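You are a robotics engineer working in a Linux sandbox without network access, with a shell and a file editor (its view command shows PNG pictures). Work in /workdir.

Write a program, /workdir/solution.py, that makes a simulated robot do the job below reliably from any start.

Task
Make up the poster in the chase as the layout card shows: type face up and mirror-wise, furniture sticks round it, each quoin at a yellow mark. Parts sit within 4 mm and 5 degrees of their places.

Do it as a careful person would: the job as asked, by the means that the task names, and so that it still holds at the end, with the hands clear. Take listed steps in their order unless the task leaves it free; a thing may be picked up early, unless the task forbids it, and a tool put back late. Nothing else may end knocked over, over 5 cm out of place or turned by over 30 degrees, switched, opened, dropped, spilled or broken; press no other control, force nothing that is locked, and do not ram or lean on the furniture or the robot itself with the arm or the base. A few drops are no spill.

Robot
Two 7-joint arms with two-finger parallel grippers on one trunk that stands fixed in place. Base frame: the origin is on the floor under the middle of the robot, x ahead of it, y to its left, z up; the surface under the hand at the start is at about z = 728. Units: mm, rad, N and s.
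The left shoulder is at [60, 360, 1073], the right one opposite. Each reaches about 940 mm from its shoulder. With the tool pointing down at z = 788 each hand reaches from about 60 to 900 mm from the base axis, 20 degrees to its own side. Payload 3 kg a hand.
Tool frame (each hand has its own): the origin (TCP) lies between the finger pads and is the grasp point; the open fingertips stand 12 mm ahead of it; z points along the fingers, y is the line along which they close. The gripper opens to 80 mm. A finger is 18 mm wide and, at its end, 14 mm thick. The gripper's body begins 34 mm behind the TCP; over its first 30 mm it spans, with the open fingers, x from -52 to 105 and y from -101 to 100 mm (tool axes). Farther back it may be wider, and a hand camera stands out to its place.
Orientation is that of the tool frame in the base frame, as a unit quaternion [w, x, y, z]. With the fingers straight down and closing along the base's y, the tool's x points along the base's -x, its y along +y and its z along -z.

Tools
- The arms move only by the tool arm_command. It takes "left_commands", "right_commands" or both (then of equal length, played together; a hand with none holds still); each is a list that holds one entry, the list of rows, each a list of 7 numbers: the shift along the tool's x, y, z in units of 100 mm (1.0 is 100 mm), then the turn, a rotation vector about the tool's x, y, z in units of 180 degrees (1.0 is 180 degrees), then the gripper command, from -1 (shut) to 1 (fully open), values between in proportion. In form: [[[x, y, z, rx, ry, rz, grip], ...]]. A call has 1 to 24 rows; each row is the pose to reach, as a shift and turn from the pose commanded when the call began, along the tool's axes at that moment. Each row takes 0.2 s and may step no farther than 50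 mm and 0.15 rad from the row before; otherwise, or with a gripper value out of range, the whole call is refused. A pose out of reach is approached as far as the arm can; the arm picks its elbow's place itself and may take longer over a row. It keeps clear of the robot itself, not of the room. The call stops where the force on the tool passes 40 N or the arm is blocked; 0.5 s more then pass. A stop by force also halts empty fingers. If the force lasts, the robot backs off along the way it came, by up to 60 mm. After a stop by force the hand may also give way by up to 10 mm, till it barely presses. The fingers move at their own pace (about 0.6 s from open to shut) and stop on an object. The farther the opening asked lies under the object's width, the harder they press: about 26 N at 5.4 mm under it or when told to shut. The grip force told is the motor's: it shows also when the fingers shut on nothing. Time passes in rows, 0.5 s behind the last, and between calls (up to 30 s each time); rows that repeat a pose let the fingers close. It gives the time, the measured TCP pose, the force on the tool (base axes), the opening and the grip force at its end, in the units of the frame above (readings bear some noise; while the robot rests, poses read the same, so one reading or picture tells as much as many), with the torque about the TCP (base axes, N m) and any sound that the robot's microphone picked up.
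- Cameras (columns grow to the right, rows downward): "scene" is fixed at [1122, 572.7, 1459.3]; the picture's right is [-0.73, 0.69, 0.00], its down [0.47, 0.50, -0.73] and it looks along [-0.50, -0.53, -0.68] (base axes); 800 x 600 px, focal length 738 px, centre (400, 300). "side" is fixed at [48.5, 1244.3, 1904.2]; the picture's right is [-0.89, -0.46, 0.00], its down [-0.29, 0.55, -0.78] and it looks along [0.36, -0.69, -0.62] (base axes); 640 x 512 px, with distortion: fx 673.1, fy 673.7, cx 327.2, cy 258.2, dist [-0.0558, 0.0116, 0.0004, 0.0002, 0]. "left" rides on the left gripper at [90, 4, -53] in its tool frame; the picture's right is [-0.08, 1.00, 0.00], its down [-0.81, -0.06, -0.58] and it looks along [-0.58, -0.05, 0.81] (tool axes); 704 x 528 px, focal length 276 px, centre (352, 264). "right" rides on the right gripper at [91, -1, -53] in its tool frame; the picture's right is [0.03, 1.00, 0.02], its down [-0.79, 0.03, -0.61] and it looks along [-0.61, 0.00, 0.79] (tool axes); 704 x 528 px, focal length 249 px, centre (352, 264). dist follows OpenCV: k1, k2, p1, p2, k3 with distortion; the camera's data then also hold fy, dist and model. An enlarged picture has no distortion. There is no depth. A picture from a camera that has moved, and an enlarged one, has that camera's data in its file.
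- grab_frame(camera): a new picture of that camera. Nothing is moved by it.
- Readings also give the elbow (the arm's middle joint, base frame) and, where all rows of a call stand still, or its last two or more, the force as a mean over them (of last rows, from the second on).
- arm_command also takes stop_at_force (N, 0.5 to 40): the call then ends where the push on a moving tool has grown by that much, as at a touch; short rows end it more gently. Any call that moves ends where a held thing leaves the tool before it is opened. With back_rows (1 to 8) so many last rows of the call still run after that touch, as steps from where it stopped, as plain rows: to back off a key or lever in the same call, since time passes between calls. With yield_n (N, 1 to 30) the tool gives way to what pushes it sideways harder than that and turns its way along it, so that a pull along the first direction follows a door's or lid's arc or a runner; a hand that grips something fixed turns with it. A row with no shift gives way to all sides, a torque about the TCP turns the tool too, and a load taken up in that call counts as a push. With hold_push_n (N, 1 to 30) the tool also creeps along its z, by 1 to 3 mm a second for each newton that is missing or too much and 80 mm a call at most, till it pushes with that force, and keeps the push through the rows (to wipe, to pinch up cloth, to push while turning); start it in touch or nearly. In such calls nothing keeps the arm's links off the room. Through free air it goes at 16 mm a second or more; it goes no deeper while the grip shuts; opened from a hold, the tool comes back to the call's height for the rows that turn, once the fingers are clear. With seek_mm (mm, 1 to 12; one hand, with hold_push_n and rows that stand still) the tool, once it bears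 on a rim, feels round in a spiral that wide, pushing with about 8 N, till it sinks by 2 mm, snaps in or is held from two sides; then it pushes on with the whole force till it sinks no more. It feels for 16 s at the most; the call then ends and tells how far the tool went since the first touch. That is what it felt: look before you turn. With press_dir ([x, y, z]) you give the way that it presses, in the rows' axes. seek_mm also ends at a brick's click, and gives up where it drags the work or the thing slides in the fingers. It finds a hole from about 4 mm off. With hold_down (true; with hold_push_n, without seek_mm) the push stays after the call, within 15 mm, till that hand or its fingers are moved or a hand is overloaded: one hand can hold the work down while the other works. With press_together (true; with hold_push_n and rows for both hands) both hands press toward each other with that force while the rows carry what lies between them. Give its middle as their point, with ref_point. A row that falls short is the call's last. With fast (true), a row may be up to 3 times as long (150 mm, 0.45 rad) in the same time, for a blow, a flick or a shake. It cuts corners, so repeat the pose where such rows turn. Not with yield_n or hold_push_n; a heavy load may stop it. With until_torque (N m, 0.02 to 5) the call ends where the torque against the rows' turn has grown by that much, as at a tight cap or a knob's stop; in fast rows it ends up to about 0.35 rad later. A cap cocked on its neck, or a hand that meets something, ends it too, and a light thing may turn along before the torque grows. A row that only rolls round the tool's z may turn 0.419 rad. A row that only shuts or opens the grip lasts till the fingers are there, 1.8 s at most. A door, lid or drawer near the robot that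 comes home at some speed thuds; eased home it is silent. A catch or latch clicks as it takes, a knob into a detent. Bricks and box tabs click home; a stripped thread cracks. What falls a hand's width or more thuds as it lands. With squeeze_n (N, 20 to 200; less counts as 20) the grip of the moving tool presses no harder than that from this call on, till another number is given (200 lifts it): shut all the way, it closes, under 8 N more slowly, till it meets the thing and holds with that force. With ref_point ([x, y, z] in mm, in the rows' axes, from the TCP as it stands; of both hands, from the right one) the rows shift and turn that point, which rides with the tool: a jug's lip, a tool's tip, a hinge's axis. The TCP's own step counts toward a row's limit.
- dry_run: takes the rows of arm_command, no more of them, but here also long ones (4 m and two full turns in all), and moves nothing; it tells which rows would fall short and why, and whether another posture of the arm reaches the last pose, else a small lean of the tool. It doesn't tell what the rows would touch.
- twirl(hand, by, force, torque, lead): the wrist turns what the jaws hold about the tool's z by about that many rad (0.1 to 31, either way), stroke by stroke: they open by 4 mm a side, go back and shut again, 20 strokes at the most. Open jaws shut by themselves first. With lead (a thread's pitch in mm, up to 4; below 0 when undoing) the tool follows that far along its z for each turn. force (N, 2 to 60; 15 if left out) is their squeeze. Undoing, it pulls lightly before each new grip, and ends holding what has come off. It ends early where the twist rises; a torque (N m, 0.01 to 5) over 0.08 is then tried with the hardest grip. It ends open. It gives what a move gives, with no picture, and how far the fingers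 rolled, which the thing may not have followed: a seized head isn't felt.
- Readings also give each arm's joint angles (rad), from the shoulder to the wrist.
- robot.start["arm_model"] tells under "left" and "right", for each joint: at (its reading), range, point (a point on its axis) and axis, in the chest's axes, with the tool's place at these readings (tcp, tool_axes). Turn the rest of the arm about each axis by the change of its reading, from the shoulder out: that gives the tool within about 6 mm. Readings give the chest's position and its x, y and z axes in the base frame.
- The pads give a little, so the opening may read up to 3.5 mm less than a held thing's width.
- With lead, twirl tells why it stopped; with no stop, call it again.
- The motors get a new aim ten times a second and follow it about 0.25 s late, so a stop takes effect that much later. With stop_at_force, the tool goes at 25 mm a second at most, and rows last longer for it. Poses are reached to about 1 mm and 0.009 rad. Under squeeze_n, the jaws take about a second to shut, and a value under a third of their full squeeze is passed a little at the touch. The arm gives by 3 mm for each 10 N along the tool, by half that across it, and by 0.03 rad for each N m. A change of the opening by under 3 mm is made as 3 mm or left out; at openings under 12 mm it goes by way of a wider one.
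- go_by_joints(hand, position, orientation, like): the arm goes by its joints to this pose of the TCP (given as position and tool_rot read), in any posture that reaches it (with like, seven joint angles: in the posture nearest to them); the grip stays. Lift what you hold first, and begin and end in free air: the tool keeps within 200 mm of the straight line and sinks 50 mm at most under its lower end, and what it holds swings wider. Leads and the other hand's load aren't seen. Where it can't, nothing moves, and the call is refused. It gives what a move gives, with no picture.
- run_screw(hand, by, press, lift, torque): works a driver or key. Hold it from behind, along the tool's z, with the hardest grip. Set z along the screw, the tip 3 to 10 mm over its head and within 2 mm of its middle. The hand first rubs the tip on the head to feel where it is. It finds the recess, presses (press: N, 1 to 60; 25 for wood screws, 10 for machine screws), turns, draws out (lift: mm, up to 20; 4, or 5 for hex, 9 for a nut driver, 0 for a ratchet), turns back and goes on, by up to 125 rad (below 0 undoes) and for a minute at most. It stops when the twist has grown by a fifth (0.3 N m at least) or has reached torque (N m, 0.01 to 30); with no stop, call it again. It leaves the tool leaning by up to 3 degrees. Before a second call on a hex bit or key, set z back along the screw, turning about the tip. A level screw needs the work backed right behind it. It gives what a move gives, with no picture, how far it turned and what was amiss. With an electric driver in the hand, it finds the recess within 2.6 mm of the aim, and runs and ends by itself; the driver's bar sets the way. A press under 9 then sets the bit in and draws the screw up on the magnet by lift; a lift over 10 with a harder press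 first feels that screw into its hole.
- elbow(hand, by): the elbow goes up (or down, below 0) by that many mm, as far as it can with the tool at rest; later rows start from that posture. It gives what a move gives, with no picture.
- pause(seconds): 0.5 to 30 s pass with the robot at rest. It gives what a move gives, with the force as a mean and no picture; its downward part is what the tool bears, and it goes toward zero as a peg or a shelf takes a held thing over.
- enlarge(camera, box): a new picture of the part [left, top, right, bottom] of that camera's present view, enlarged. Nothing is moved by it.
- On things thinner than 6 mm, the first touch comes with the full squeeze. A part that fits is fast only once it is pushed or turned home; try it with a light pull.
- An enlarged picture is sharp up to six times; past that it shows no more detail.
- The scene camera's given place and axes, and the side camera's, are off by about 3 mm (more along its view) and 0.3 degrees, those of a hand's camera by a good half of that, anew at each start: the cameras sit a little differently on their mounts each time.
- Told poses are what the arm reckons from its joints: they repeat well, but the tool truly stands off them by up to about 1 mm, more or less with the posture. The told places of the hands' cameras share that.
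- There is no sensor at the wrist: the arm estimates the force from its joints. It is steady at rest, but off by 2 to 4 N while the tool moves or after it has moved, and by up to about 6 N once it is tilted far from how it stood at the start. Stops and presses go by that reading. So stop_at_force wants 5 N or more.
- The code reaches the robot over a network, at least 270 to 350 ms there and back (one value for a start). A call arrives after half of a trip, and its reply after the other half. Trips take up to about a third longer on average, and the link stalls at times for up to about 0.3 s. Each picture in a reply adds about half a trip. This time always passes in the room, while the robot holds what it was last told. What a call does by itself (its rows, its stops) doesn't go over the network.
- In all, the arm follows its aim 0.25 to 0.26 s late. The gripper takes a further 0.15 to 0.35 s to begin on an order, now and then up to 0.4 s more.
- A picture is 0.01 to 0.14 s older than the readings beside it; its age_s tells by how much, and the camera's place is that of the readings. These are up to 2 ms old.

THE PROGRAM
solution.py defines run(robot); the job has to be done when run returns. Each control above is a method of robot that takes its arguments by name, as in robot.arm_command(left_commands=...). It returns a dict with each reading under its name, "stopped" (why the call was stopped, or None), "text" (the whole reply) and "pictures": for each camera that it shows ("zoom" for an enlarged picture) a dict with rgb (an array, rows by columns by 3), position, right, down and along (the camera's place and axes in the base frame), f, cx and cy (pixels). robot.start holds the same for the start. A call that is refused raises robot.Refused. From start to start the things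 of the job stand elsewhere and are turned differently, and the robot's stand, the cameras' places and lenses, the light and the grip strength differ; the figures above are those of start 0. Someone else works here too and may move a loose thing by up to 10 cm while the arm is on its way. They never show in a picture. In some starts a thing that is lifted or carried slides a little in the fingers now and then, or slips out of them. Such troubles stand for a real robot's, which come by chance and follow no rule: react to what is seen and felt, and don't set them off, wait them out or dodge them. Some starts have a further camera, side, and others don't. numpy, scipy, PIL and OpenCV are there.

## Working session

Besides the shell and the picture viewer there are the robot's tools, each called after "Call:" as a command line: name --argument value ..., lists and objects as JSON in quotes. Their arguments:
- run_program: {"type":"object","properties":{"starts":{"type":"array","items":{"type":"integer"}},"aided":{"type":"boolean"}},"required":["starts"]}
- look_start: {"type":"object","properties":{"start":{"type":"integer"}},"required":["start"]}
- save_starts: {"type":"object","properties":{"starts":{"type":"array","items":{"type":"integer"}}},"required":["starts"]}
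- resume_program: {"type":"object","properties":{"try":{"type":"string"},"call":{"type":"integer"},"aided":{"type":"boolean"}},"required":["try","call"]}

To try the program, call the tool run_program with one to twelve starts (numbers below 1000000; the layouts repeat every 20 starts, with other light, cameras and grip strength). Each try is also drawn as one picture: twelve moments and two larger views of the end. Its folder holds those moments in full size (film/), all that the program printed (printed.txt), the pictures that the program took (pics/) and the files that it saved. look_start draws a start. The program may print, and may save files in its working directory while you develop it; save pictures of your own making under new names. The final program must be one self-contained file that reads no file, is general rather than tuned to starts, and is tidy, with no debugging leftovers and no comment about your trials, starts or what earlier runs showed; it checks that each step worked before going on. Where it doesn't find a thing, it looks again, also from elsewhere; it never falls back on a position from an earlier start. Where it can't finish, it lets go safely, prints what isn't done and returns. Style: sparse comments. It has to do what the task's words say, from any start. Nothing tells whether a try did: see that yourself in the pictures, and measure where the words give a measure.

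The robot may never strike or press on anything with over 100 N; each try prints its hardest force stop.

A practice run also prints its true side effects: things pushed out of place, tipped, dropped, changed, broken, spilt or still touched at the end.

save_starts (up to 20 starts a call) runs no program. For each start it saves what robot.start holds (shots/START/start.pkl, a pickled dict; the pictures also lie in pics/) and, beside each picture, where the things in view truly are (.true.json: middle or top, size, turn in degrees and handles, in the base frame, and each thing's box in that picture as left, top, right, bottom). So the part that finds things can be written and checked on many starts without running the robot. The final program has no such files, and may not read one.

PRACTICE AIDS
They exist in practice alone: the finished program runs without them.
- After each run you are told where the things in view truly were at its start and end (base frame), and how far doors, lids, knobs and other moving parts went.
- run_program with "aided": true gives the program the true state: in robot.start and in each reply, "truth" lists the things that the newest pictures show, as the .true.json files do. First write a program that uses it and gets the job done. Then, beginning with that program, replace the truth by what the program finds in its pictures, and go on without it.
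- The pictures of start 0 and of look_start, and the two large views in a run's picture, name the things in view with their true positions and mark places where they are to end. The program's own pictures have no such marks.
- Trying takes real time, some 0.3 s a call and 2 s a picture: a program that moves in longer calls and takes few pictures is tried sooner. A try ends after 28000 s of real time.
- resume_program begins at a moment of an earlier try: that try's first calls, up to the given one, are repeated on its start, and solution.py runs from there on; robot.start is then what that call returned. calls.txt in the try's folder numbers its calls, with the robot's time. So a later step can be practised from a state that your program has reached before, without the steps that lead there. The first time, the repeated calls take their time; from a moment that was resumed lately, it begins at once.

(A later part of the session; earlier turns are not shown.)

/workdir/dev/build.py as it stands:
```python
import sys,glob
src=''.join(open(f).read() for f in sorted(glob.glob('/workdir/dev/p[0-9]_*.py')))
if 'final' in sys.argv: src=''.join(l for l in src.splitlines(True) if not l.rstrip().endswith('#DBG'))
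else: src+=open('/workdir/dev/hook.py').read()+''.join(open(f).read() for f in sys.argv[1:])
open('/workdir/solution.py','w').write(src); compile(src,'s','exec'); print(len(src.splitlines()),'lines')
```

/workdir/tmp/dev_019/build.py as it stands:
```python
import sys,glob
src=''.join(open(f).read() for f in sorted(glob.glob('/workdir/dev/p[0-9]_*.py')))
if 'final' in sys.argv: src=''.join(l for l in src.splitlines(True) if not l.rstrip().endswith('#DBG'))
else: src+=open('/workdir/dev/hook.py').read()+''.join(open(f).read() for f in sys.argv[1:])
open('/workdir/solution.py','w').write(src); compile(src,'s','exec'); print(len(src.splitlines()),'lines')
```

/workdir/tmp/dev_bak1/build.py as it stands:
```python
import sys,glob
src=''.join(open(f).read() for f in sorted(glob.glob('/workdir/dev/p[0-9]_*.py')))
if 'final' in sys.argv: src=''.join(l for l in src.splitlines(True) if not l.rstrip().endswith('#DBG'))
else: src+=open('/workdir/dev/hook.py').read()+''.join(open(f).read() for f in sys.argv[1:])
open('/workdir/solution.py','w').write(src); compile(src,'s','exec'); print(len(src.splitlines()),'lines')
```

View /workdir/tmp/mont.png

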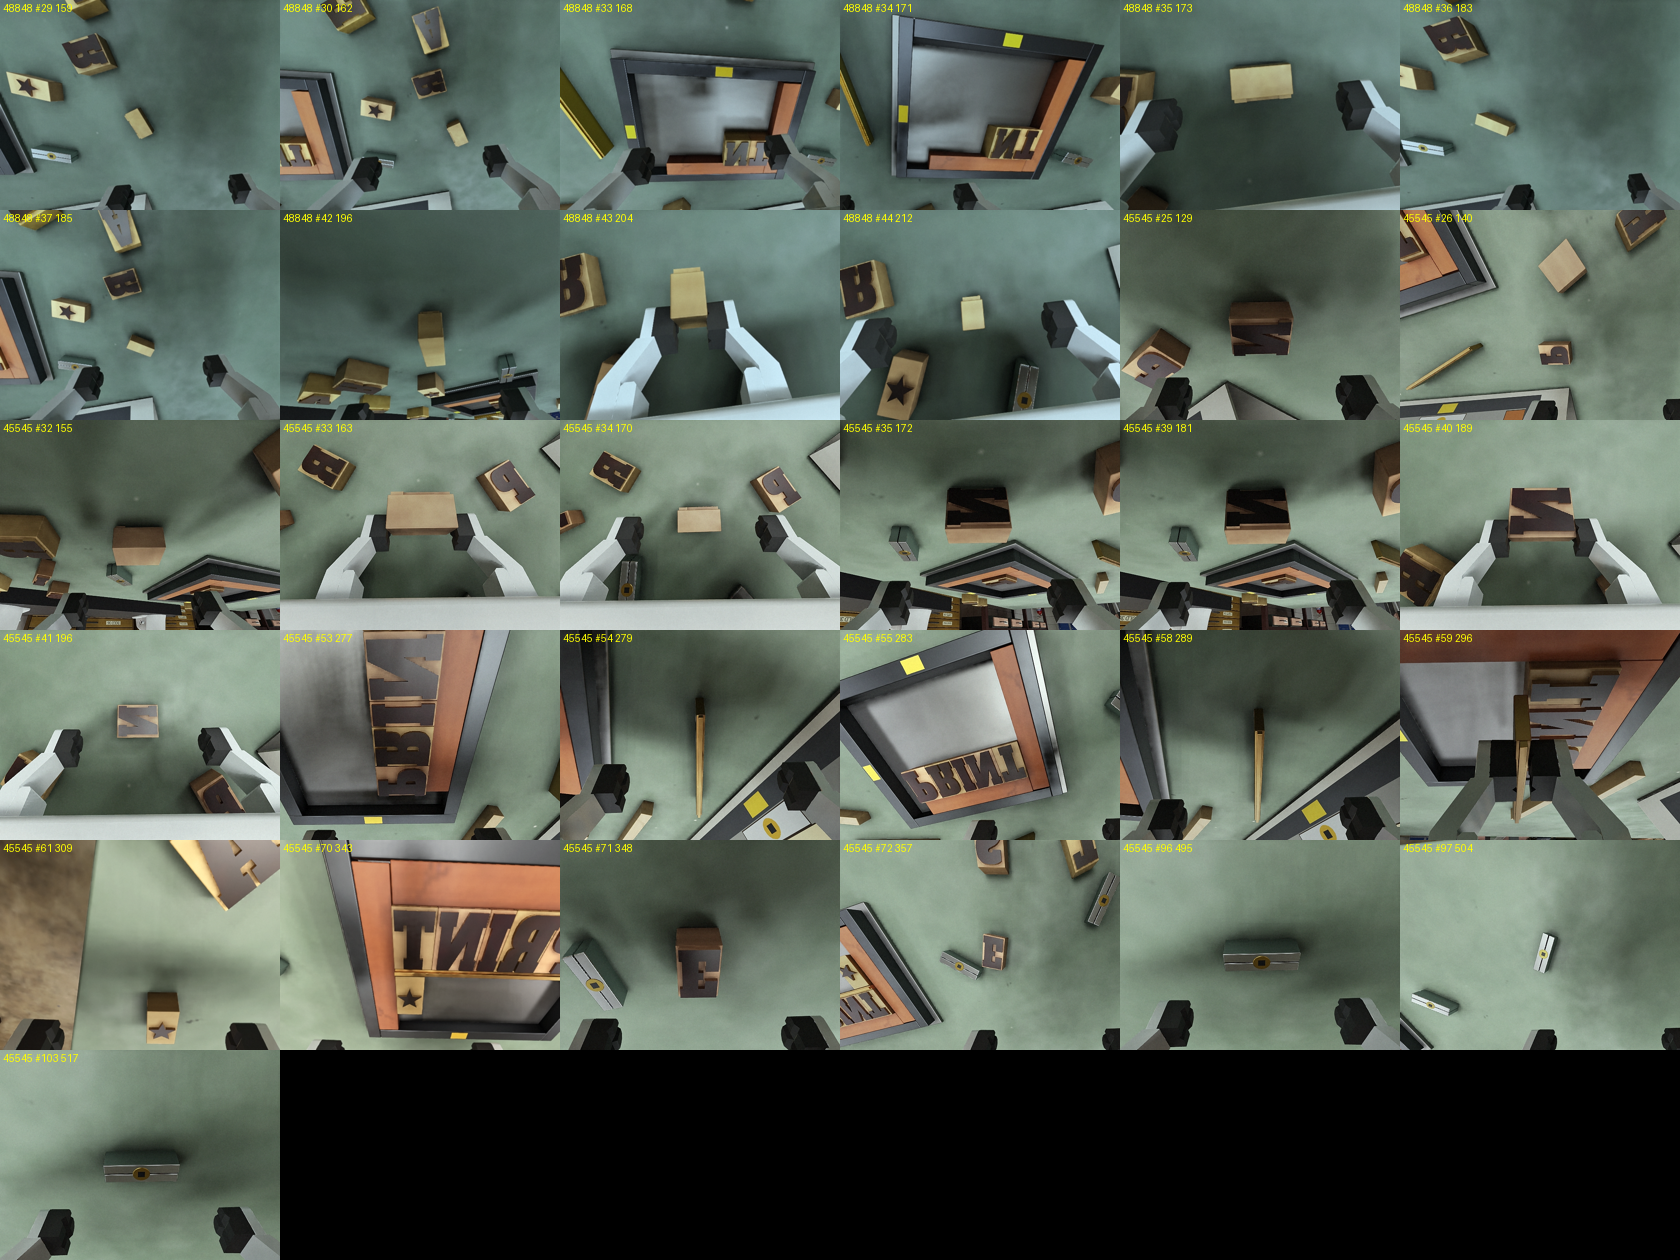

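```bash
cd /workdir && python3 dev/build.py final && awk 'length>120' solution.py; grep -n "DBG\|LOG" solution.py; cp solution.py tmp/solution_049.py; mkdir -p tmp/bak49; cp dev/p*.py tmp/bak49/; diff tmp/solution_044.py solution.py
```

```text
1796 lines
351,352c351,352
<         r, g, b = (colours / self.grey).T
<         return (r - b > 0.022 * (r + g + b)) | (colours[:, 0] > 245)
---
>         red, _, blue = (colours / self.grey).T
>         return (red - blue > 11) | (colours[:, 0] > 245)
402a403,405
>     # The upright edges of a rule on its side are too short to show.
>     if shape.kind == "rule" and abs(pose.R[2, 1]) > 0.95:
>         weights = weights * (np.abs(shape.tangents[:, 1]) < 0.9)
529a533,541
> def colour_cast(chase, views):
>     """How the camera shows grey, judged by the brighter parts of the bed: the rest mirrors the room."""
>     bed = chase(list(itertools.product(range(30, 170, 12), range(25, 120, 12), [0])))
>     colours = np.vstack([view.colours(bed)[view.open_to(bed)] for view in views])
>     colours = colours[colours.max(1) < 245]
>     bright = colours[colours.sum(1) >= np.percentile(colours.sum(1), 75)]
>     return np.median(bright / bright.mean(1, keepdims=True), 0)
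> 
> 
532c544
<     yellow = (g - b > 0.2 * g + 12) & (g > 0.68 * r) & (r > 0.8 * g)
---
>     yellow = (g - b > 0.25 * g + 12) & (g > 0.56 * r) & (r > 0.75 * g)
946,947c958,961
<             rated = [entry for shape in shapes for entry in self.sightings(shape, Z, views)]
<             self.adopt(self.parts, [(belief, shape, self.settled(shape, pose)) for belief, shape, pose in rated], least)
---
>             # The many edges in the chase make chance matches likelier there.
>             rated = [(belief - 0.2 * self.in_chase(pose), shape, self.settled(shape, pose))
>                      for shape in shapes for belief, _, pose in self.sightings(shape, Z, views)]
>             self.adopt(self.parts, rated, least)
1416,1417c1430
<         patch = np.vstack([square(middle, 30), square(middle, 15)])
<         arm.grey[:] = np.median([view.colours(patch) for view in close], (0, 1))
---
>         arm.grey[:] = colour_cast(chase, close)
```

Call:
run_program --starts '[40040,47747,46646]'

```text
start 40040: the program ran to its end; ended at 837 s after 378 calls; force stops 0; side effects: none; picture: runs/049_start40040/film.png
truly, at the start (base frame, mm): wide furniture stick middle [829.0, -285.0, 742.0], turned -96.0 degrees; wide furniture stick middle [682.0, -183.0, 742.0], turned -89.0 degrees; poster letter t middle [615.0, 319.0, 745.0], turned -101.0 degrees; poster letter n middle [615.0, 209.0, 745.0], turned -94.0 degrees; poster letter i middle [502.0, -61.0, 745.0], turned 21.0 degrees; poster letter r middle [556.0, 260.0, 745.0], turned -157.0 degrees; poster letter p middle [539.0, 318.0, 745.0], turned -78.0 degrees; star ornament middle [530.0, 396.0, 745.0], turned 92.0 degrees; poster letter e middle [611.0, 382.0, 745.0], turned 76.0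 degrees; poster letter l middle [700.0, 202.0, 745.0], turned -54.0 degrees; poster letter a middle [718.0, 279.0, 745.0], turned 94.0 degrees; poster letter s middle [495.0, 217.0, 745.0], turned 13.0 degrees; thick brass rule middle [633.0, -180.0, 745.0], turned 100.0 degrees; narrow furniture stick middle [670.0, -313.0, 742.0], turned -152.0 degrees; narrow furniture stick middle [574.0, -201.0, 742.0], turned -86.0 degrees; poster quoin middle [713.0, 401.0, 742.0], turned -10.0 degrees
truly, at the end (base frame, mm): wide furniture stick middle [722.0, 48.0, 748.0], turned -86.0 degrees; wide furniture stick middle [658.0, 124.0, 748.0], turned -176.0 degrees; poster letter t middle [687.0, 101.0, 751.0], turned -86.0 degrees; poster letter n middle [689.0, 70.0, 751.0], turned -86.0 degrees; poster letter i middle [691.0, 46.0, 751.0], turned 94.0 degrees; poster letter r middle [692.0, 22.0, 751.0], turned -86.0 degrees; poster letter p middle [694.0, -8.0, 751.0], turned -86.0 degrees; star ornament middle [639.0, 101.0, 751.0], turned -86.0 degrees; poster letter e middle [641.0, 75.0, 751.0], turned -86.0 degrees; poster letter l middle [643.0, 49.0, 751.0], turned -86.0 degrees; poster letter a middle [645.0, 19.0, 751.0], turned -86.0 degrees; poster letter s middle [647.0, -12.0, 751.0], turned -86.0 degrees; thick brass rule middle [667.0, 45.0, 751.0], turned 94.0 degrees; narrow furniture stick middle [666.0, -32.0, 748.0], turned -176.0 degrees; narrow furniture stick middle [615.0, 41.0, 748.0], turned 94.0 degrees; poster quoin middle [668.0, -46.0, 748.0], turned -176.0 degrees
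The forme is made up.

start 47747: the program ran to its end; ended at 871 s after 391 calls; force stops 0; side effects: none; picture: runs/049_start47747/film.png
truly, at the start (base frame, mm): wide furniture stick middle [889.0, -346.0, 740.0], turned -105.0 degrees; wide furniture stick middle [733.0, -260.0, 740.0], turned 93.0 degrees; poster letter t middle [617.0, -423.0, 743.0], turned 138.0 degrees; poster letter n middle [747.0, 160.0, 743.0], turned 138.0 degrees; poster letter i middle [553.0, 261.0, 743.0], turned -43.0 degrees; poster letter r middle [528.0, -96.0, 743.0], turned 67.0 degrees; poster letter p middle [642.0, 383.0, 743.0], turned -84.0 degrees; star ornament middle [675.0, 293.0, 743.0], turned 158.0 degrees; poster letter e middle [672.0, 180.0, 743.0], turned 135.0 degrees; poster letter l middle [541.0, 69.0, 743.0], turned 112.0 degrees; poster letter a middle [808.0, 217.0, 743.0], turned 133.0 degrees; poster letter s middle [820.0, 31.0, 743.0], turned 177.0 degrees; thick brass rule middle [644.0, -267.0, 743.0], turned -100.0 degrees; narrow furniture stick middle [684.0, -290.0, 740.0], turned -88.0 degrees; narrow furniture stick middle [605.0, -246.0, 740.0], turned -85.0 degrees; poster quoin middle [548.0, -301.0, 740.0], turned -150.0 degrees
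truly, at the end (base frame, mm): wide furniture stick middle [753.0, -9.0, 746.0], turned -84.0 degrees; wide furniture stick middle [685.0, 64.0, 746.0], turned 6.0 degrees; poster letter t middle [716.0, 42.0, 749.0], turned -84.0 degrees; poster letter n middle [719.0, 11.0, 749.0], turned -84.0 degrees; poster letter i middle [722.0, -13.0, 749.0], turned -84.0 degrees; poster letter r middle [725.0, -36.0, 749.0], turned -84.0 degrees; poster letter p middle [728.0, -67.0, 749.0], turned -84.0 degrees; star ornament middle [668.0, 39.0, 749.0], turned -84.0 degrees; poster letter e middle [671.0, 14.0, 749.0], turned -84.0 degrees; poster letter l middle [674.0, -12.0, 749.0], turned -84.0 degrees; poster letter a middle [677.0, -42.0, 749.0], turned -84.0 degrees; poster letter s middle [680.0, -72.0, 749.0], turned -84.0 degrees; thick brass rule middle [698.0, -15.0, 749.0], turned -84.0 degrees; narrow furniture stick middle [702.0, -91.0, 746.0], turned 6.0 degrees; narrow furniture stick middle [647.0, -21.0, 746.0], turned -84.0 degrees; poster quoin middle [704.0, -107.0, 746.0], turned -173.0 degrees
The forme is made up.

start 46646: the program ran to its end; ended at 911 s after 415 calls; force stops 0; side effects: none; picture: runs/049_start46646/film.png
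truly, at the start (base frame, mm): wide furniture stick middle [701.0, -196.0, 747.0], turned -80.0 degrees; wide furniture stick middle [591.0, -245.0, 747.0], turned -88.0 degrees; poster letter t middle [559.0, 223.0, 751.0], turned -60.0 degrees; poster letter n middle [541.0, 423.0, 751.0], turned 96.0 degrees; poster letter i middle [776.0, 260.0, 751.0], turned -94.0 degrees; poster letter r middle [850.0, 292.0, 751.0], turned -162.0 degrees; poster letter p middle [680.0, 324.0, 751.0], turned 87.0 degrees; star ornament middle [635.0, 427.0, 751.0], turned -146.0 degrees; poster letter e middle [630.0, 203.0, 751.0], turned 0.0 degrees; poster letter l middle [432.0, 197.0, 751.0], turned -13.0 degrees; poster letter a middle [690.0, 229.0, 751.0], turned -132.0 degrees; poster letter s middle [406.0, -218.0, 751.0], turned -34.0 degrees; thick brass rule middle [496.0, -179.0, 751.0], turned 92.0 degrees; narrow furniture stick middle [551.0, -193.0, 747.0], turned -98.0 degrees; narrow furniture stick middle [633.0, -168.0, 747.0], turned 101.0 degrees; poster quoin middle [387.0, -49.0, 748.0], turned -136.0 degrees
truly, at the end (base frame, mm): wide furniture stick middle [650.0, 36.0, 753.0], turned -94.0 degrees; wide furniture stick middle [596.0, 121.0, 753.0], turned -4.0 degrees; poster letter t middle [623.0, 94.0, 757.0], turned -94.0 degrees; poster letter n middle [621.0, 63.0, 757.0], turned -94.0 degrees; poster letter i middle [619.0, 39.0, 757.0], turned 86.0 degrees; poster letter r middle [617.0, 15.0, 757.0], turned -94.0 degrees; poster letter p middle [615.0, -15.0, 757.0], turned -94.0 degrees; star ornament middle [575.0, 100.0, 757.0], turned -94.0 degrees; poster letter e middle [574.0, 74.0, 757.0], turned -94.0 degrees; poster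 letter l middle [572.0, 48.0, 757.0], turned -94.0 degrees; poster letter a middle [569.0, 19.0, 757.0], turned -94.0 degrees; poster letter s middle [567.0, -12.0, 757.0], turned -94.0 degrees; thick brass rule middle [595.0, 41.0, 757.0], turned -94.0 degrees; narrow furniture stick middle [544.0, 44.0, 753.0], turned -94.0 degrees; narrow furniture stick middle [584.0, -35.0, 753.0], turned -4.0 degrees; poster quoin middle [584.0, -50.0, 754.0], turned -4.0 degrees
Setback: no room for the fingers at the R
Setback: stopped in row 3 (left hand): the held thing left the tool; the commanded pose is now the measured one
Setback: stopped in row 3 (right hand): the held thing left the tool; the commanded pose is now the measured one
The forme is made up.
```

Call:
run_program --starts '[60052,61153,62254,63355,64456,65557,66658,67759,68860,69967,70063,71162]'

```text
start 60052: the program ran to its end; ended at 845 s after 377 calls; force stops 0; side effects: none; picture: runs/050_start60052/film.png
truly, at the start (base frame, mm): wide furniture stick middle [771.0, -263.0, 730.0], turned -85.0 degrees; wide furniture stick middle [536.0, -292.0, 730.0], turned 101.0 degrees; poster letter t middle [463.0, 283.0, 733.0], turned 81.0 degrees; poster letter n middle [671.0, 320.0, 733.0], turned 7.0 degrees; poster letter i middle [460.0, -257.0, 733.0], turned -18.0 degrees; poster letter r middle [655.0, 205.0, 733.0], turned 175.0 degrees; poster letter p middle [581.0, 179.0, 733.0], turned -110.0 degrees; star ornament middle [442.0, -200.0, 733.0], turned 4.0 degrees; poster letter e middle [476.0, 197.0, 733.0], turned 3.0 degrees; poster letter l middle [491.0, 101.0, 733.0], turned -28.0 degrees; poster letter a middle [544.0, 341.0, 733.0], turned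 -86.0 degrees; poster letter s middle [652.0, 144.0, 733.0], turned 112.0 degrees; thick brass rule middle [640.0, -274.0, 733.0], turned -87.0 degrees; narrow furniture stick middle [678.0, -298.0, 730.0], turned 84.0 degrees; narrow furniture stick middle [571.0, -258.0, 730.0], turned -85.0 degrees; poster quoin middle [484.0, 1.0, 730.0], turned 90.0 degrees
truly, at the end (base frame, mm): wide furniture stick middle [684.0, -27.0, 736.0], turned -89.0 degrees; wide furniture stick middle [622.0, 51.0, 736.0], turned 1.0 degrees; poster letter t middle [651.0, 27.0, 739.0], turned -89.0 degrees; poster letter n middle [652.0, -4.0, 739.0], turned -89.0 degrees; poster letter i middle [652.0, -29.0, 739.0], turned 91.0 degrees; poster letter r middle [653.0, -52.0, 739.0], turned -89.0 degrees; poster letter p middle [654.0, -83.0, 739.0], turned -89.0 degrees; star ornament middle [603.0, 28.0, 739.0], turned -89.0 degrees; poster letter e middle [604.0, 3.0, 739.0], turned -89.0 degrees; poster letter l middle [604.0, -24.0, 739.0], turned -89.0 degrees; poster letter a middle [605.0, -53.0, 739.0], turned -89.0 degrees; poster letter s middle [606.0, -84.0, 739.0], turned -89.0 degrees; thick brass rule middle [628.0, -29.0, 739.0], turned 91.0 degrees; narrow furniture stick middle [624.0, -105.0, 736.0], turned -178.0 degrees; narrow furniture stick middle [577.0, -30.0, 736.0], turned 91.0 degrees; poster quoin middle [626.0, -121.0, 736.0], turned -179.0 degrees
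The forme is made up.

start 61153: the program ran to its end; ended at 1037 s after 453 calls; force stops 0; side effects: none; picture: runs/050_start61153/film.png
truly, at the start (base frame, mm): wide furniture stick middle [733.0, -202.0, 744.0], turned -84.0 degrees; wide furniture stick middle [553.0, -229.0, 744.0], turned -95.0 degrees; poster letter t middle [797.0, 164.0, 748.0], turned -46.0 degrees; poster letter n middle [708.0, 430.0, 748.0], turned -83.0 degrees; poster letter i middle [812.0, 254.0, 748.0], turned 1.0 degrees; poster letter r middle [509.0, -333.0, 748.0], turned 83.0 degrees; poster letter p middle [669.0, 320.0, 748.0], turned 136.0 degrees; star ornament middle [503.0, 298.0, 748.0], turned -61.0 degrees; poster letter e middle [603.0, 205.0, 748.0], turned 78.0 degrees; poster letter l middle [576.0, 339.0, 748.0], turned 101.0 degrees; poster letter a middle [725.0, 276.0, 748.0], turned 150.0 degrees; poster letter s middle [509.0, 116.0, 748.0], turned 105.0 degrees; thick brass rule middle [475.0, -176.0, 748.0], turned -75.0 degrees; narrow furniture stick middle [686.0, -252.0, 744.0], turned -92.0 degrees; narrow furniture stick middle [610.0, -189.0, 744.0], turned -97.0 degrees; poster quoin middle [474.0, -28.0, 745.0], turned -101.0 degrees
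truly, at the end (base frame, mm): wide furniture stick middle [739.0, 66.0, 750.0], turned 106.0 degrees; wide furniture stick middle [660.0, 125.0, 750.0], turned 16.0 degrees; poster letter t middle [694.0, 109.0, 754.0], turned -74.0 degrees; poster letter n middle [702.0, 80.0, 754.0], turned -74.0 degrees; poster letter i middle [709.0, 56.0, 754.0], turned 107.0 degrees; poster letter r middle [716.0, 34.0, 754.0], turned -73.0 degrees; poster letter p middle [725.0, 4.0, 754.0], turned -73.0 degrees; star ornament middle [647.0, 98.0, 754.0], turned -73.0 degrees; poster letter e middle [654.0, 74.0, 754.0], turned -73.0 degrees; poster letter l middle [662.0, 48.0, 754.0], turned -73.0 degrees; poster letter a middle [670.0, 20.0, 754.0], turned -73.0 degrees; poster letter s middle [679.0, -10.0, 754.0], turned -73.0 degrees; thick brass rule middle [686.0, 50.0, 754.0], turned 107.0 degrees; narrow furniture stick middle [703.0, -25.0, 750.0], turned -163.0 degrees; narrow furniture stick middle [637.0, 35.0, 750.0], turned -73.0 degrees; poster quoin middle [708.0, -40.0, 751.0], turned -164.0 degrees
Setback: the rule is not seen in its place
The forme is made up.

start 62254: the program ran to its end; ended at 878 s after 401 calls; force stops 0; side effects: none; picture: runs/050_start62254/film.png
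truly, at the start (base frame, mm): wide furniture stick middle [782.0, -352.0, 738.0], turned -101.0 degrees; wide furniture stick middle [683.0, -334.0, 738.0], turned -87.0 degrees; poster letter t middle [764.0, 146.0, 741.0], turned -98.0 degrees; poster letter n middle [565.0, 137.0, 741.0], turned -136.0 degrees; poster letter i middle [537.0, 350.0, 741.0], turned -96.0 degrees; poster letter r middle [812.0, 209.0, 741.0], turned -68.0 degrees; poster letter p middle [768.0, 312.0, 741.0], turned 171.0 degrees; star ornament middle [545.0, -58.0, 741.0], turned 85.0 degrees; poster letter e middle [602.0, 314.0, 741.0], turned 55.0 degrees; poster letter l middle [557.0, 59.0, 741.0], turned 5.0 degrees; poster letter a middle [676.0, 124.0, 741.0], turned -56.0 degrees; poster letter s middle [701.0, 190.0, 741.0], turned -99.0 degrees; thick brass rule middle [516.0, -222.0, 741.0], turned 56.0 degrees; narrow furniture stick middle [824.0, 10.0, 738.0], turned 94.0 degrees; narrow furniture stick middle [591.0, -299.0, 738.0], turned -98.0 degrees; poster quoin middle [672.0, 297.0, 738.0], turned 109.0 degrees
truly, at the end (base frame, mm): wide furniture stick middle [739.0, -59.0, 744.0], turned -96.0 degrees; wide furniture stick middle [688.0, 27.0, 744.0], turned 174.0 degrees; poster letter t middle [714.0, -1.0, 747.0], turned -96.0 degrees; poster letter n middle [711.0, -32.0, 747.0], turned -96.0 degrees; poster letter i middle [708.0, -56.0, 747.0], turned 84.0 degrees; poster letter r middle [706.0, -79.0, 747.0], turned -96.0 degrees; poster letter p middle [703.0, -110.0, 747.0], turned -96.0 degrees; star ornament middle [666.0, 7.0, 747.0], turned -96.0 degrees; poster letter e middle [664.0, -19.0, 747.0], turned -96.0 degrees; poster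 letter l middle [661.0, -45.0, 747.0], turned -96.0 degrees; poster letter a middle [658.0, -75.0, 747.0], turned -96.0 degrees; poster letter s middle [655.0, -105.0, 747.0], turned -96.0 degrees; thick brass rule middle [684.0, -53.0, 747.0], turned 84.0 degrees; narrow furniture stick middle [671.0, -129.0, 744.0], turned 174.0 degrees; narrow furniture stick middle [633.0, -48.0, 744.0], turned 84.0 degrees; poster quoin middle [671.0, -144.0, 744.0], turned 175.0 degrees
Setback: the T has moved
The forme is made up.

start 63355: the program ran to its end; ended at 911 s after 412 calls; force stops 0; side effects: none; picture: runs/050_start63355/film.png
truly, at the start (base frame, mm): wide furniture stick middle [811.0, -91.0, 730.0], turned 123.0 degrees; wide furniture stick middle [558.0, -122.0, 730.0], turned 88.0 degrees; poster letter t middle [464.0, 310.0, 734.0], turned -162.0 degrees; poster letter n middle [643.0, 335.0, 734.0], turned 173.0 degrees; poster letter i middle [563.0, 309.0, 734.0], turned -84.0 degrees; poster letter r middle [506.0, 392.0, 734.0], turned 90.0 degrees; poster letter p middle [704.0, 508.0, 734.0], turned 152.0 degrees; star ornament middle [462.0, 476.0, 734.0], turned -101.0 degrees; poster letter e middle [404.0, 303.0, 734.0], turned -167.0 degrees; poster letter l middle [444.0, 173.0, 734.0], turned -178.0 degrees; poster letter a middle [400.0, 474.0, 734.0], turned 68.0 degrees; poster letter s middle [533.0, -246.0, 734.0], turned -54.0 degrees; thick brass rule middle [472.0, -100.0, 734.0], turned 74.0 degrees; narrow furniture stick middle [715.0, -130.0, 730.0], turned 96.0 degrees; narrow furniture stick middle [624.0, -129.0, 730.0], turned 110.0 degrees; poster quoin middle [416.0, 39.0, 731.0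], turned 119.0 degrees
truly, at the end (base frame, mm): wide furniture stick middle [677.0, 144.0, 736.0], turned 103.0 degrees; wide furniture stick middle [602.0, 209.0, 736.0], turned 13.0 degrees; poster letter t middle [634.0, 191.0, 740.0], turned -77.0 degrees; poster letter n middle [641.0, 161.0, 740.0], turned -77.0 degrees; poster letter i middle [646.0, 137.0, 740.0], turned 103.0 degrees; poster letter r middle [651.0, 114.0, 740.0], turned -77.0 degrees; poster letter p middle [658.0, 84.0, 740.0], turned -77.0 degrees; star ornament middle [587.0, 183.0, 740.0], turned -77.0 degrees; poster letter e middle [592.0, 158.0, 740.0], turned -77.0 degrees; poster letter l middle [598.0, 132.0, 740.0], turned -77.0 degrees; poster letter a middle [604.0, 103.0, 740.0], turned -77.0 degrees; poster letter s middle [611.0, 73.0, 740.0], turned -77.0 degrees; thick brass rule middle [623.0, 132.0, 740.0], turned 103.0 degrees; narrow furniture stick middle [634.0, 57.0, 736.0], turned -168.0 degrees; narrow furniture stick middle [572.0, 121.0, 736.0], turned 103.0 degrees; poster quoin middle [637.0, 42.0, 737.0], turned 13.0 degrees
Setback: the narrow has moved
The forme is made up.

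start 64456: the program ran to its end; ended at 941 s after 409 calls; force stops 1, the hardest at 40 N; side effects: none; picture: runs/050_start64456/film.png
truly, at the start (base frame, mm): wide furniture stick middle [619.0, -370.0, 733.0], turned 105.0 degrees; wide furniture stick middle [678.0, -329.0, 733.0], turned -85.0 degrees; poster letter t middle [545.0, 103.0, 737.0], turned 98.0 degrees; poster letter n middle [453.0, -142.0, 737.0], turned -156.0 degrees; poster letter i middle [686.0, 58.0, 737.0], turned 157.0 degrees; poster letter r middle [603.0, 249.0, 737.0], turned -153.0 degrees; poster letter p middle [524.0, 303.0, 737.0], turned 164.0 degrees; star ornament middle [572.0, 167.0, 737.0], turned -110.0 degrees; poster letter e middle [523.0, 234.0, 737.0], turned 71.0 degrees; poster letter l middle [766.0, -10.0, 737.0], turned 143.0 degrees; poster letter a middle [449.0, -307.0, 737.0], turned -64.0 degrees; poster letter s middle [481.0, -415.0, 737.0], turned 7.0 degrees; thick brass rule middle [510.0, -283.0, 737.0], turned -76.0 degrees; narrow furniture stick middle [557.0, -328.0, 733.0], turned -100.0 degrees; narrow furniture stick middle [731.0, -368.0, 733.0], turned 93.0 degrees; poster quoin middle [698.0, 190.0, 734.0], turned -65.0 degrees
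truly, at the end (base frame, mm): wide furniture stick middle [620.0, -14.0, 739.0], turned 177.0 degrees; wide furniture stick middle [677.0, -97.0, 739.0], turned 87.0 degrees; poster letter t middle [648.0, -41.0, 743.0], turned -93.0 degrees; poster letter n middle [646.0, -72.0, 743.0], turned -93.0 degrees; poster letter i middle [645.0, -96.0, 743.0], turned 87.0 degrees; poster letter r middle [644.0, -120.0, 743.0], turned -93.0 degrees; poster letter p middle [643.0, -150.0, 743.0], turned -93.0 degrees; star ornament middle [600.0, -36.0, 743.0], turned -93.0 degrees; poster letter e middle [599.0, -61.0, 743.0], turned -93.0 degrees; poster letter l middle [598.0, -88.0, 743.0], turned -93.0 degrees; poster letter a middle [596.0, -117.0, 743.0], turned -93.0 degrees; poster letter s middle [595.0, -148.0, 743.0], turned -93.0 degrees; thick brass rule middle [621.0, -95.0, 743.0], turned -93.0 degrees; narrow furniture stick middle [570.0, -93.0, 739.0], turned 87.0 degrees; narrow furniture stick middle [612.0, -171.0, 739.0], turned 178.0 degrees; poster quoin middle [613.0, -186.0, 740.0], turned -2.0 degrees
Setback: stopped in row 1 (right hand): the held thing left the tool; the commanded pose is now the measured one
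The forme is made up.

start 65557: the program ran to its end; ended at 904 s after 393 calls; force stops 0; side effects: none; picture: runs/050_start65557/film.png
truly, at the start (base frame, mm): wide furniture stick middle [760.0, -219.0, 738.0], turned -70.0 degrees; wide furniture stick middle [501.0, -211.0, 738.0], turned 84.0 degrees; poster letter t middle [554.0, 383.0, 741.0], turned -163.0 degrees; poster letter n middle [755.0, -84.0, 741.0], turned 175.0 degrees; poster letter i middle [693.0, 194.0, 741.0], turned 106.0 degrees; poster letter r middle [711.0, 251.0, 741.0], turned -171.0 degrees; poster letter p middle [436.0, 213.0, 741.0], turned -114.0 degrees; star ornament middle [460.0, -133.0, 741.0], turned 73.0 degrees; poster letter e middle [571.0, 226.0, 741.0], turned -94.0 degrees; poster letter l middle [540.0, 169.0, 741.0], turned 116.0 degrees; poster letter a middle [450.0, 400.0, 741.0], turned 155.0 degrees; poster letter s middle [562.0, -382.0, 741.0], turned -139.0 degrees; thick brass rule middle [577.0, -207.0, 741.0], turned 101.0 degrees; narrow furniture stick middle [647.0, -187.0, 738.0], turned -66.0 degrees; narrow furniture stick middle [695.0, -224.0, 738.0], turned 111.0 degrees; poster quoin middle [432.0, 86.0, 738.0], turned -51.0 degrees
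truly, at the end (base frame, mm): wide furniture stick middle [672.0, 27.0, 744.0], turned -84.0 degrees; wide furniture stick middle [604.0, 101.0, 744.0], turned 6.0 degrees; poster letter t middle [634.0, 79.0, 747.0], turned -84.0 degrees; poster letter n middle [638.0, 48.0, 747.0], turned -84.0 degrees; poster letter i middle [640.0, 24.0, 747.0], turned 96.0 degrees; poster letter r middle [643.0, 0.0, 747.0], turned -84.0 degrees; poster letter p middle [646.0, -30.0, 747.0], turned -84.0 degrees; star ornament middle [586.0, 76.0, 747.0], turned -84.0 degrees; poster letter e middle [589.0, 51.0, 747.0], turned -84.0 degrees; poster letter l middle [592.0, 25.0, 747.0], turned -84.0 degrees; poster letter a middle [595.0, -5.0, 747.0], turned -84.0 degrees; poster letter s middle [598.0, -36.0, 747.0], turned -84.0 degrees; thick brass rule middle [616.0, 21.0, 747.0], turned 96.0 degrees; narrow furniture stick middle [565.0, 16.0, 744.0], turned 96.0 degrees; narrow furniture stick middle [619.0, -55.0, 744.0], turned -174.0 degrees; poster quoin middle [550.0, 14.0, 744.0], turned 96.0 degrees
Setback: the R has moved
The forme is made up.

start 66658: the program ran to its end; ended at 843 s after 381 calls; force stops 0; side effects: none; picture: runs/050_start66658/film.png
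truly, at the start (base frame, mm): wide furniture stick middle [781.0, -110.0, 735.0], turned -78.0 degrees; wide furniture stick middle [626.0, -118.0, 735.0], turned 99.0 degrees; poster letter t middle [553.0, 288.0, 739.0], turned -93.0 degrees; poster letter n middle [442.0, 34.0, 739.0], turned 112.0 degrees; poster letter i middle [447.0, -109.0, 739.0], turned 158.0 degrees; poster letter r middle [537.0, 449.0, 739.0], turned -3.0 degrees; poster letter p middle [753.0, 342.0, 739.0], turned -19.0 degrees; star ornament middle [666.0, 354.0, 739.0], turned 62.0 degrees; poster letter e middle [586.0, 361.0, 739.0], turned -74.0 degrees; poster letter l middle [703.0, 419.0, 739.0], turned -53.0 degrees; poster letter a middle [403.0, 334.0, 739.0], turned 29.0 degrees; poster letter s middle [539.0, 520.0, 739.0], turned -73.0 degrees; thick brass rule middle [570.0, -122.0, 739.0], turned 115.0 degrees; narrow furniture stick middle [662.0, -66.0, 735.0], turned -87.0 degrees; narrow furniture stick middle [525.0, -128.0, 735.0], turned -75.0 degrees; poster quoin middle [464.0, 432.0, 736.0], turned -89.0 degrees
truly, at the end (base frame, mm): wide furniture stick middle [586.0, 215.0, 741.0], turned 5.0 degrees; wide furniture stick middle [654.0, 140.0, 741.0], turned -85.0 degrees; poster letter t middle [617.0, 193.0, 745.0], turned -85.0 degrees; poster letter n middle [620.0, 162.0, 745.0], turned -85.0 degrees; poster letter i middle [622.0, 138.0, 745.0], turned 95.0 degrees; poster letter r middle [625.0, 114.0, 745.0], turned -85.0 degrees; poster letter p middle [627.0, 84.0, 745.0], turned -85.0 degrees; star ornament middle [569.0, 191.0, 745.0], turned -85.0 degrees; poster letter e middle [572.0, 166.0, 745.0], turned -85.0 degrees; poster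 letter l middle [574.0, 139.0, 745.0], turned -85.0 degrees; poster letter a middle [577.0, 110.0, 745.0], turned -85.0 degrees; poster letter s middle [580.0, 79.0, 745.0], turned -85.0 degrees; thick brass rule middle [599.0, 136.0, 745.0], turned -85.0 degrees; narrow furniture stick middle [600.0, 60.0, 741.0], turned -175.0 degrees; narrow furniture stick middle [547.0, 132.0, 741.0], turned -85.0 degrees; poster quoin middle [602.0, 45.0, 742.0], turned -175.0 degrees
The forme is made up.

start 67759: the program ran to its end; ended at 907 s after 393 calls; force stops 0; side effects: none; picture: runs/050_start67759/film.png
truly, at the start (base frame, mm): wide furniture stick middle [506.0, -236.0, 732.0], turned -91.0 degrees; wide furniture stick middle [636.0, -299.0, 732.0], turned -98.0 degrees; poster letter t middle [610.0, 205.0, 736.0], turned 110.0 degrees; poster letter n middle [667.0, 342.0, 736.0], turned -129.0 degrees; poster letter i middle [421.0, -280.0, 736.0], turned -3.0 degrees; poster letter r middle [523.0, 340.0, 736.0], turned 90.0 degrees; poster letter p middle [449.0, 351.0, 736.0], turned -106.0 degrees; star ornament middle [448.0, -88.0, 736.0], turned 62.0 degrees; poster letter e middle [651.0, 151.0, 736.0], turned 96.0 degrees; poster letter l middle [730.0, 202.0, 736.0], turned -30.0 degrees; poster letter a middle [497.0, 169.0, 736.0], turned 75.0 degrees; poster letter s middle [559.0, 263.0, 736.0], turned 26.0 degrees; thick brass rule middle [587.0, -292.0, 736.0], turned -109.0 degrees; narrow furniture stick middle [545.0, -297.0, 732.0], turned -105.0 degrees; narrow furniture stick middle [690.0, -325.0, 732.0], turned -77.0 degrees; poster quoin middle [468.0, 242.0, 732.0], turned 66.0 degrees
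truly, at the end (base frame, mm): wide furniture stick middle [520.0, 79.0, 738.0], turned -152.0 degrees; wide furniture stick middle [610.0, 36.0, 738.0], turned -62.0 degrees; poster letter t middle [556.0, 70.0, 742.0], turned -62.0 degrees; poster letter n middle [570.0, 43.0, 742.0], turned -62.0 degrees; poster letter i middle [582.0, 21.0, 742.0], turned -62.0 degrees; poster letter r middle [593.0, 0.0, 742.0], turned -62.0 degrees; poster letter p middle [607.0, -27.0, 742.0], turned -62.0 degrees; star ornament middle [512.0, 50.0, 742.0], turned -62.0 degrees; poster letter e middle [524.0, 27.0, 742.0], turned -62.0 degrees; poster letter l middle [536.0, 4.0, 742.0], turned -62.0 degrees; poster letter a middle [550.0, -22.0, 742.0], turned -62.0 degrees; poster letter s middle [564.0, -50.0, 742.0], turned -62.0 degrees; thick brass rule middle [560.0, 10.0, 742.0], turned 118.0 degrees; narrow furniture stick middle [514.0, -14.0, 738.0], turned 118.0 degrees; narrow furniture stick middle [591.0, -60.0, 738.0], turned 27.0 degrees; poster quoin middle [501.0, -22.0, 738.0], turned -62.0 degrees
Setback: stopped in row 18 (left hand): the held thing left the tool; the commanded pose is now the measured one
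The forme is made up.

start 68860: the program ran to its end; ended at 891 s after 392 calls; force stops 0; side effects: none; picture: runs/050_start68860/film.png
truly, at the start (base frame, mm): wide furniture stick middle [829.0, -285.0, 737.0], turned -96.0 degrees; wide furniture stick middle [682.0, -183.0, 737.0], turned -89.0 degrees; poster letter t middle [615.0, 319.0, 741.0], turned -101.0 degrees; poster letter n middle [615.0, 209.0, 741.0], turned -94.0 degrees; poster letter i middle [502.0, -61.0, 741.0], turned 21.0 degrees; poster letter r middle [556.0, 260.0, 741.0], turned -157.0 degrees; poster letter p middle [539.0, 318.0, 741.0], turned -78.0 degrees; star ornament middle [530.0, 396.0, 741.0], turned 92.0 degrees; poster letter e middle [611.0, 382.0, 741.0], turned 76.0 degrees; poster letter l middle [700.0, 202.0, 741.0], turned -54.0 degrees; poster letter a middle [718.0, 279.0, 741.0], turned 94.0 degrees; poster letter s middle [495.0, 217.0, 741.0], turned 13.0 degrees; thick brass rule middle [633.0, -180.0, 741.0], turned 100.0 degrees; narrow furniture stick middle [670.0, -313.0, 737.0], turned -152.0 degrees; narrow furniture stick middle [574.0, -201.0, 737.0], turned -86.0 degrees; poster quoin middle [713.0, 401.0, 738.0], turned -10.0 degrees
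truly, at the end (base frame, mm): wide furniture stick middle [722.0, 48.0, 743.0], turned 94.0 degrees; wide furniture stick middle [658.0, 124.0, 743.0], turned 4.0 degrees; poster letter t middle [687.0, 101.0, 747.0], turned -86.0 degrees; poster letter n middle [689.0, 70.0, 747.0], turned -86.0 degrees; poster letter i middle [691.0, 46.0, 747.0], turned -86.0 degrees; poster letter r middle [692.0, 22.0, 747.0], turned -86.0 degrees; poster letter p middle [694.0, -8.0, 747.0], turned -86.0 degrees; star ornament middle [639.0, 101.0, 747.0], turned -86.0 degrees; poster letter e middle [641.0, 75.0, 747.0], turned -86.0 degrees; poster letter l middle [643.0, 49.0, 747.0], turned -86.0 degrees; poster letter a middle [644.0, 19.0, 747.0], turned -86.0 degrees; poster letter s middle [646.0, -12.0, 747.0], turned -86.0 degrees; thick brass rule middle [667.0, 45.0, 747.0], turned 94.0 degrees; narrow furniture stick middle [666.0, -32.0, 743.0], turned -176.0 degrees; narrow furniture stick middle [615.0, 41.0, 743.0], turned 94.0 degrees; poster quoin middle [669.0, -46.0, 744.0], turned -176.0 degrees
Setback: the quoin has moved
The forme is made up.

start 69967: the program ran to its end; ended at 1014 s after 444 calls; force stops 0; side effects: none; picture: runs/050_start69967/film.png
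truly, at the start (base frame, mm): wide furniture stick middle [789.0, -347.0, 730.0], turned -105.0 degrees; wide furniture stick middle [633.0, -261.0, 730.0], turned 93.0 degrees; poster letter t middle [517.0, -424.0, 734.0], turned 138.0 degrees; poster letter n middle [647.0, 159.0, 734.0], turned 138.0 degrees; poster letter i middle [453.0, 260.0, 734.0], turned -43.0 degrees; poster letter r middle [428.0, -97.0, 734.0], turned 67.0 degrees; poster letter p middle [542.0, 382.0, 734.0], turned -84.0 degrees; star ornament middle [575.0, 292.0, 734.0], turned 158.0 degrees; poster letter e middle [572.0, 179.0, 734.0], turned 135.0 degrees; poster letter l middle [441.0, 68.0, 734.0], turned 112.0 degrees; poster letter a middle [708.0, 216.0, 734.0], turned 133.0 degrees; poster letter s middle [720.0, 30.0, 734.0], turned 177.0 degrees; thick brass rule middle [544.0, -268.0, 734.0], turned -100.0 degrees; narrow furniture stick middle [584.0, -291.0, 730.0], turned -88.0 degrees; narrow furniture stick middle [505.0, -247.0, 730.0], turned -85.0 degrees; poster quoin middle [448.0, -302.0, 731.0], turned -150.0 degrees
truly, at the end (base frame, mm): wide furniture stick middle [653.0, -10.0, 736.0], turned -84.0 degrees; wide furniture stick middle [586.0, 63.0, 736.0], turned 6.0 degrees; poster letter t middle [616.0, 41.0, 740.0], turned -84.0 degrees; poster letter n middle [619.0, 10.0, 740.0], turned -84.0 degrees; poster letter i middle [622.0, -14.0, 740.0], turned -84.0 degrees; poster letter r middle [625.0, -37.0, 740.0], turned -84.0 degrees; poster letter p middle [628.0, -68.0, 740.0], turned -84.0 degrees; star ornament middle [568.0, 38.0, 740.0], turned -84.0 degrees; poster letter e middle [571.0, 13.0, 740.0], turned -84.0 degrees; poster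 letter l middle [574.0, -13.0, 740.0], turned -84.0 degrees; poster letter a middle [577.0, -43.0, 740.0], turned -84.0 degrees; poster letter s middle [580.0, -73.0, 740.0], turned -84.0 degrees; thick brass rule middle [598.0, -16.0, 740.0], turned -84.0 degrees; narrow furniture stick middle [601.0, -93.0, 736.0], turned -174.0 degrees; narrow furniture stick middle [547.0, -22.0, 736.0], turned 96.0 degrees; poster quoin middle [532.0, -25.0, 737.0], turned 96.0 degrees
Setback: stopped in row 9 (right hand): the held thing left the tool; the commanded pose is now the measured one
Setback: stopped in row 5 (right hand): the held thing left the tool; the commanded pose is now the measured one
Setback: stopped in row 10 (left hand): the held thing left the tool; the commanded pose is now the measured one
The forme is made up.

start 70063: the program ran to its end; ended at 1079 s after 491 calls; force stops 0; side effects: none; picture: runs/050_start70063/film.png
truly, at the start (base frame, mm): wide furniture stick middle [732.0, -224.0, 743.0], turned -79.0 degrees; wide furniture stick middle [684.0, -295.0, 743.0], turned -96.0 degrees; poster letter t middle [585.0, 142.0, 747.0], turned 92.0 degrees; poster letter n middle [456.0, 251.0, 747.0], turned 156.0 degrees; poster letter i middle [705.0, 228.0, 747.0], turned -111.0 degrees; poster letter r middle [563.0, 254.0, 747.0], turned -33.0 degrees; poster letter p middle [484.0, 60.0, 747.0], turned -16.0 degrees; star ornament middle [611.0, 344.0, 747.0], turned 108.0 degrees; poster letter e middle [568.0, 397.0, 747.0], turned -67.0 degrees; poster letter l middle [470.0, 359.0, 747.0], turned 102.0 degrees; poster letter a middle [694.0, 154.0, 747.0], turned 52.0 degrees; poster letter s middle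 [475.0, -96.0, 747.0], turned -122.0 degrees; thick brass rule middle [641.0, -230.0, 747.0], turned -119.0 degrees; narrow furniture stick middle [798.0, -326.0, 743.0], turned -97.0 degrees; narrow furniture stick middle [511.0, -270.0, 743.0], turned -96.0 degrees; poster quoin middle [476.0, 162.0, 743.0], turned -33.0 degrees
truly, at the end (base frame, mm): wide furniture stick middle [679.0, -15.0, 749.0], turned -90.0 degrees; wide furniture stick middle [621.0, 66.0, 749.0], turned 180.0 degrees; poster letter t middle [648.0, 41.0, 753.0], turned -90.0 degrees; poster letter n middle [648.0, 10.0, 753.0], turned -90.0 degrees; poster letter i middle [648.0, -15.0, 753.0], turned 90.0 degrees; poster letter r middle [648.0, -38.0, 753.0], turned -90.0 degrees; poster letter p middle [647.0, -69.0, 753.0], turned -90.0 degrees; star ornament middle [600.0, 44.0, 753.0], turned -90.0 degrees; poster letter e middle [600.0, 18.0, 753.0], turned -90.0 degrees; poster letter l middle [600.0, -8.0, 753.0], turned -90.0 degrees; poster letter a middle [600.0, -38.0, 753.0], turned -91.0 degrees; poster letter s middle [599.0, -69.0, 753.0], turned -91.0 degrees; thick brass rule middle [624.0, -14.0, 753.0], turned -90.0 degrees; narrow furniture stick middle [617.0, -90.0, 749.0], turned 179.0 degrees; narrow furniture stick middle [572.0, -13.0, 749.0], turned -91.0 degrees; poster quoin middle [619.0, -105.0, 749.0], turned 0.0 degrees
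Setback: stopped in row 4 (left hand): the held thing left the tool; the commanded pose is now the measured one
Setback: stopped in row 16 (left hand): the held thing left the tool; the commanded pose is now the measured one
Setback: the S has moved
Setback: stopped in row 4 (right hand): the held thing left the tool; the commanded pose is now the measured one
Setback: the narrow has moved
Setback: no room for the fingers at the narrow
The forme is made up.

start 71162: the program ran to its end; ended at 1251 s after 557 calls; force stops 0; side effects: none; picture: runs/050_start71162/film.png
truly, at the start (base frame, mm): wide furniture stick middle [468.0, -254.0, 744.0], turned -94.0 degrees; wide furniture stick middle [553.0, -271.0, 744.0], turned -131.0 degrees; poster letter t middle [723.0, -85.0, 748.0], turned -63.0 degrees; poster letter n middle [429.0, 52.0, 748.0], turned 47.0 degrees; poster letter i middle [422.0, 156.0, 748.0], turned -71.0 degrees; poster letter r middle [652.0, 221.0, 748.0], turned 106.0 degrees; poster letter p middle [546.0, 319.0, 748.0], turned 172.0 degrees; star ornament middle [628.0, 109.0, 748.0], turned 160.0 degrees; poster letter e middle [544.0, 106.0, 748.0], turned -108.0 degrees; poster letter l middle [734.0, -11.0, 748.0], turned -43.0 degrees; poster letter a middle [505.0, 170.0, 748.0], turned 96.0 degrees; poster letter s middle [642.0, 283.0, 748.0], turned -94.0 degrees; thick brass rule middle [643.0, -273.0, 748.0], turned 88.0 degrees; narrow furniture stick middle [750.0, -235.0, 744.0], turned -128.0 degrees; narrow furniture stick middle [554.0, -413.0, 744.0], turned -1.0 degrees; poster quoin middle [436.0, -55.0, 745.0], turned 99.0 degrees
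truly, at the end (base frame, mm): wide furniture stick middle [577.0, 35.0, 750.0], turned -178.0 degrees; wide furniture stick middle [641.0, -43.0, 750.0], turned -88.0 degrees; poster letter t middle [607.0, 11.0, 754.0], turned -88.0 degrees; poster letter n middle [608.0, -20.0, 754.0], turned -88.0 degrees; poster letter i middle [609.0, -44.0, 754.0], turned -88.0 degrees; poster letter r middle [610.0, -68.0, 754.0], turned -88.0 degrees; poster letter p middle [611.0, -98.0, 754.0], turned -88.0 degrees; star ornament middle [559.0, 12.0, 754.0], turned -88.0 degrees; poster letter e middle [560.0, -13.0, 754.0], turned -88.0 degrees; poster letter l middle [561.0, -40.0, 754.0], turned -88.0 degrees; poster letter a middle [562.0, -69.0, 754.0], turned -88.0 degrees; poster letter s middle [563.0, -100.0, 754.0], turned -88.0 degrees; thick brass rule middle [585.0, -45.0, 754.0], turned 92.0 degrees; narrow furniture stick middle [582.0, -121.0, 750.0], turned -178.0 degrees; narrow furniture stick middle [534.0, -47.0, 750.0], turned 92.0 degrees; poster quoin middle [519.0, -47.0, 751.0], turned -88.0 degrees
Setback: stopped in row 13 (right hand): the held thing left the tool; the commanded pose is now the measured one
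Setback: stopped in row 6 (right hand): the held thing left the tool; the commanded pose is now the measured one
Setback: the quoin does not go down
Setback: stopped in row 10 (left hand): the held thing left the tool; the commanded pose is now the measured one
The forme is made up.
```

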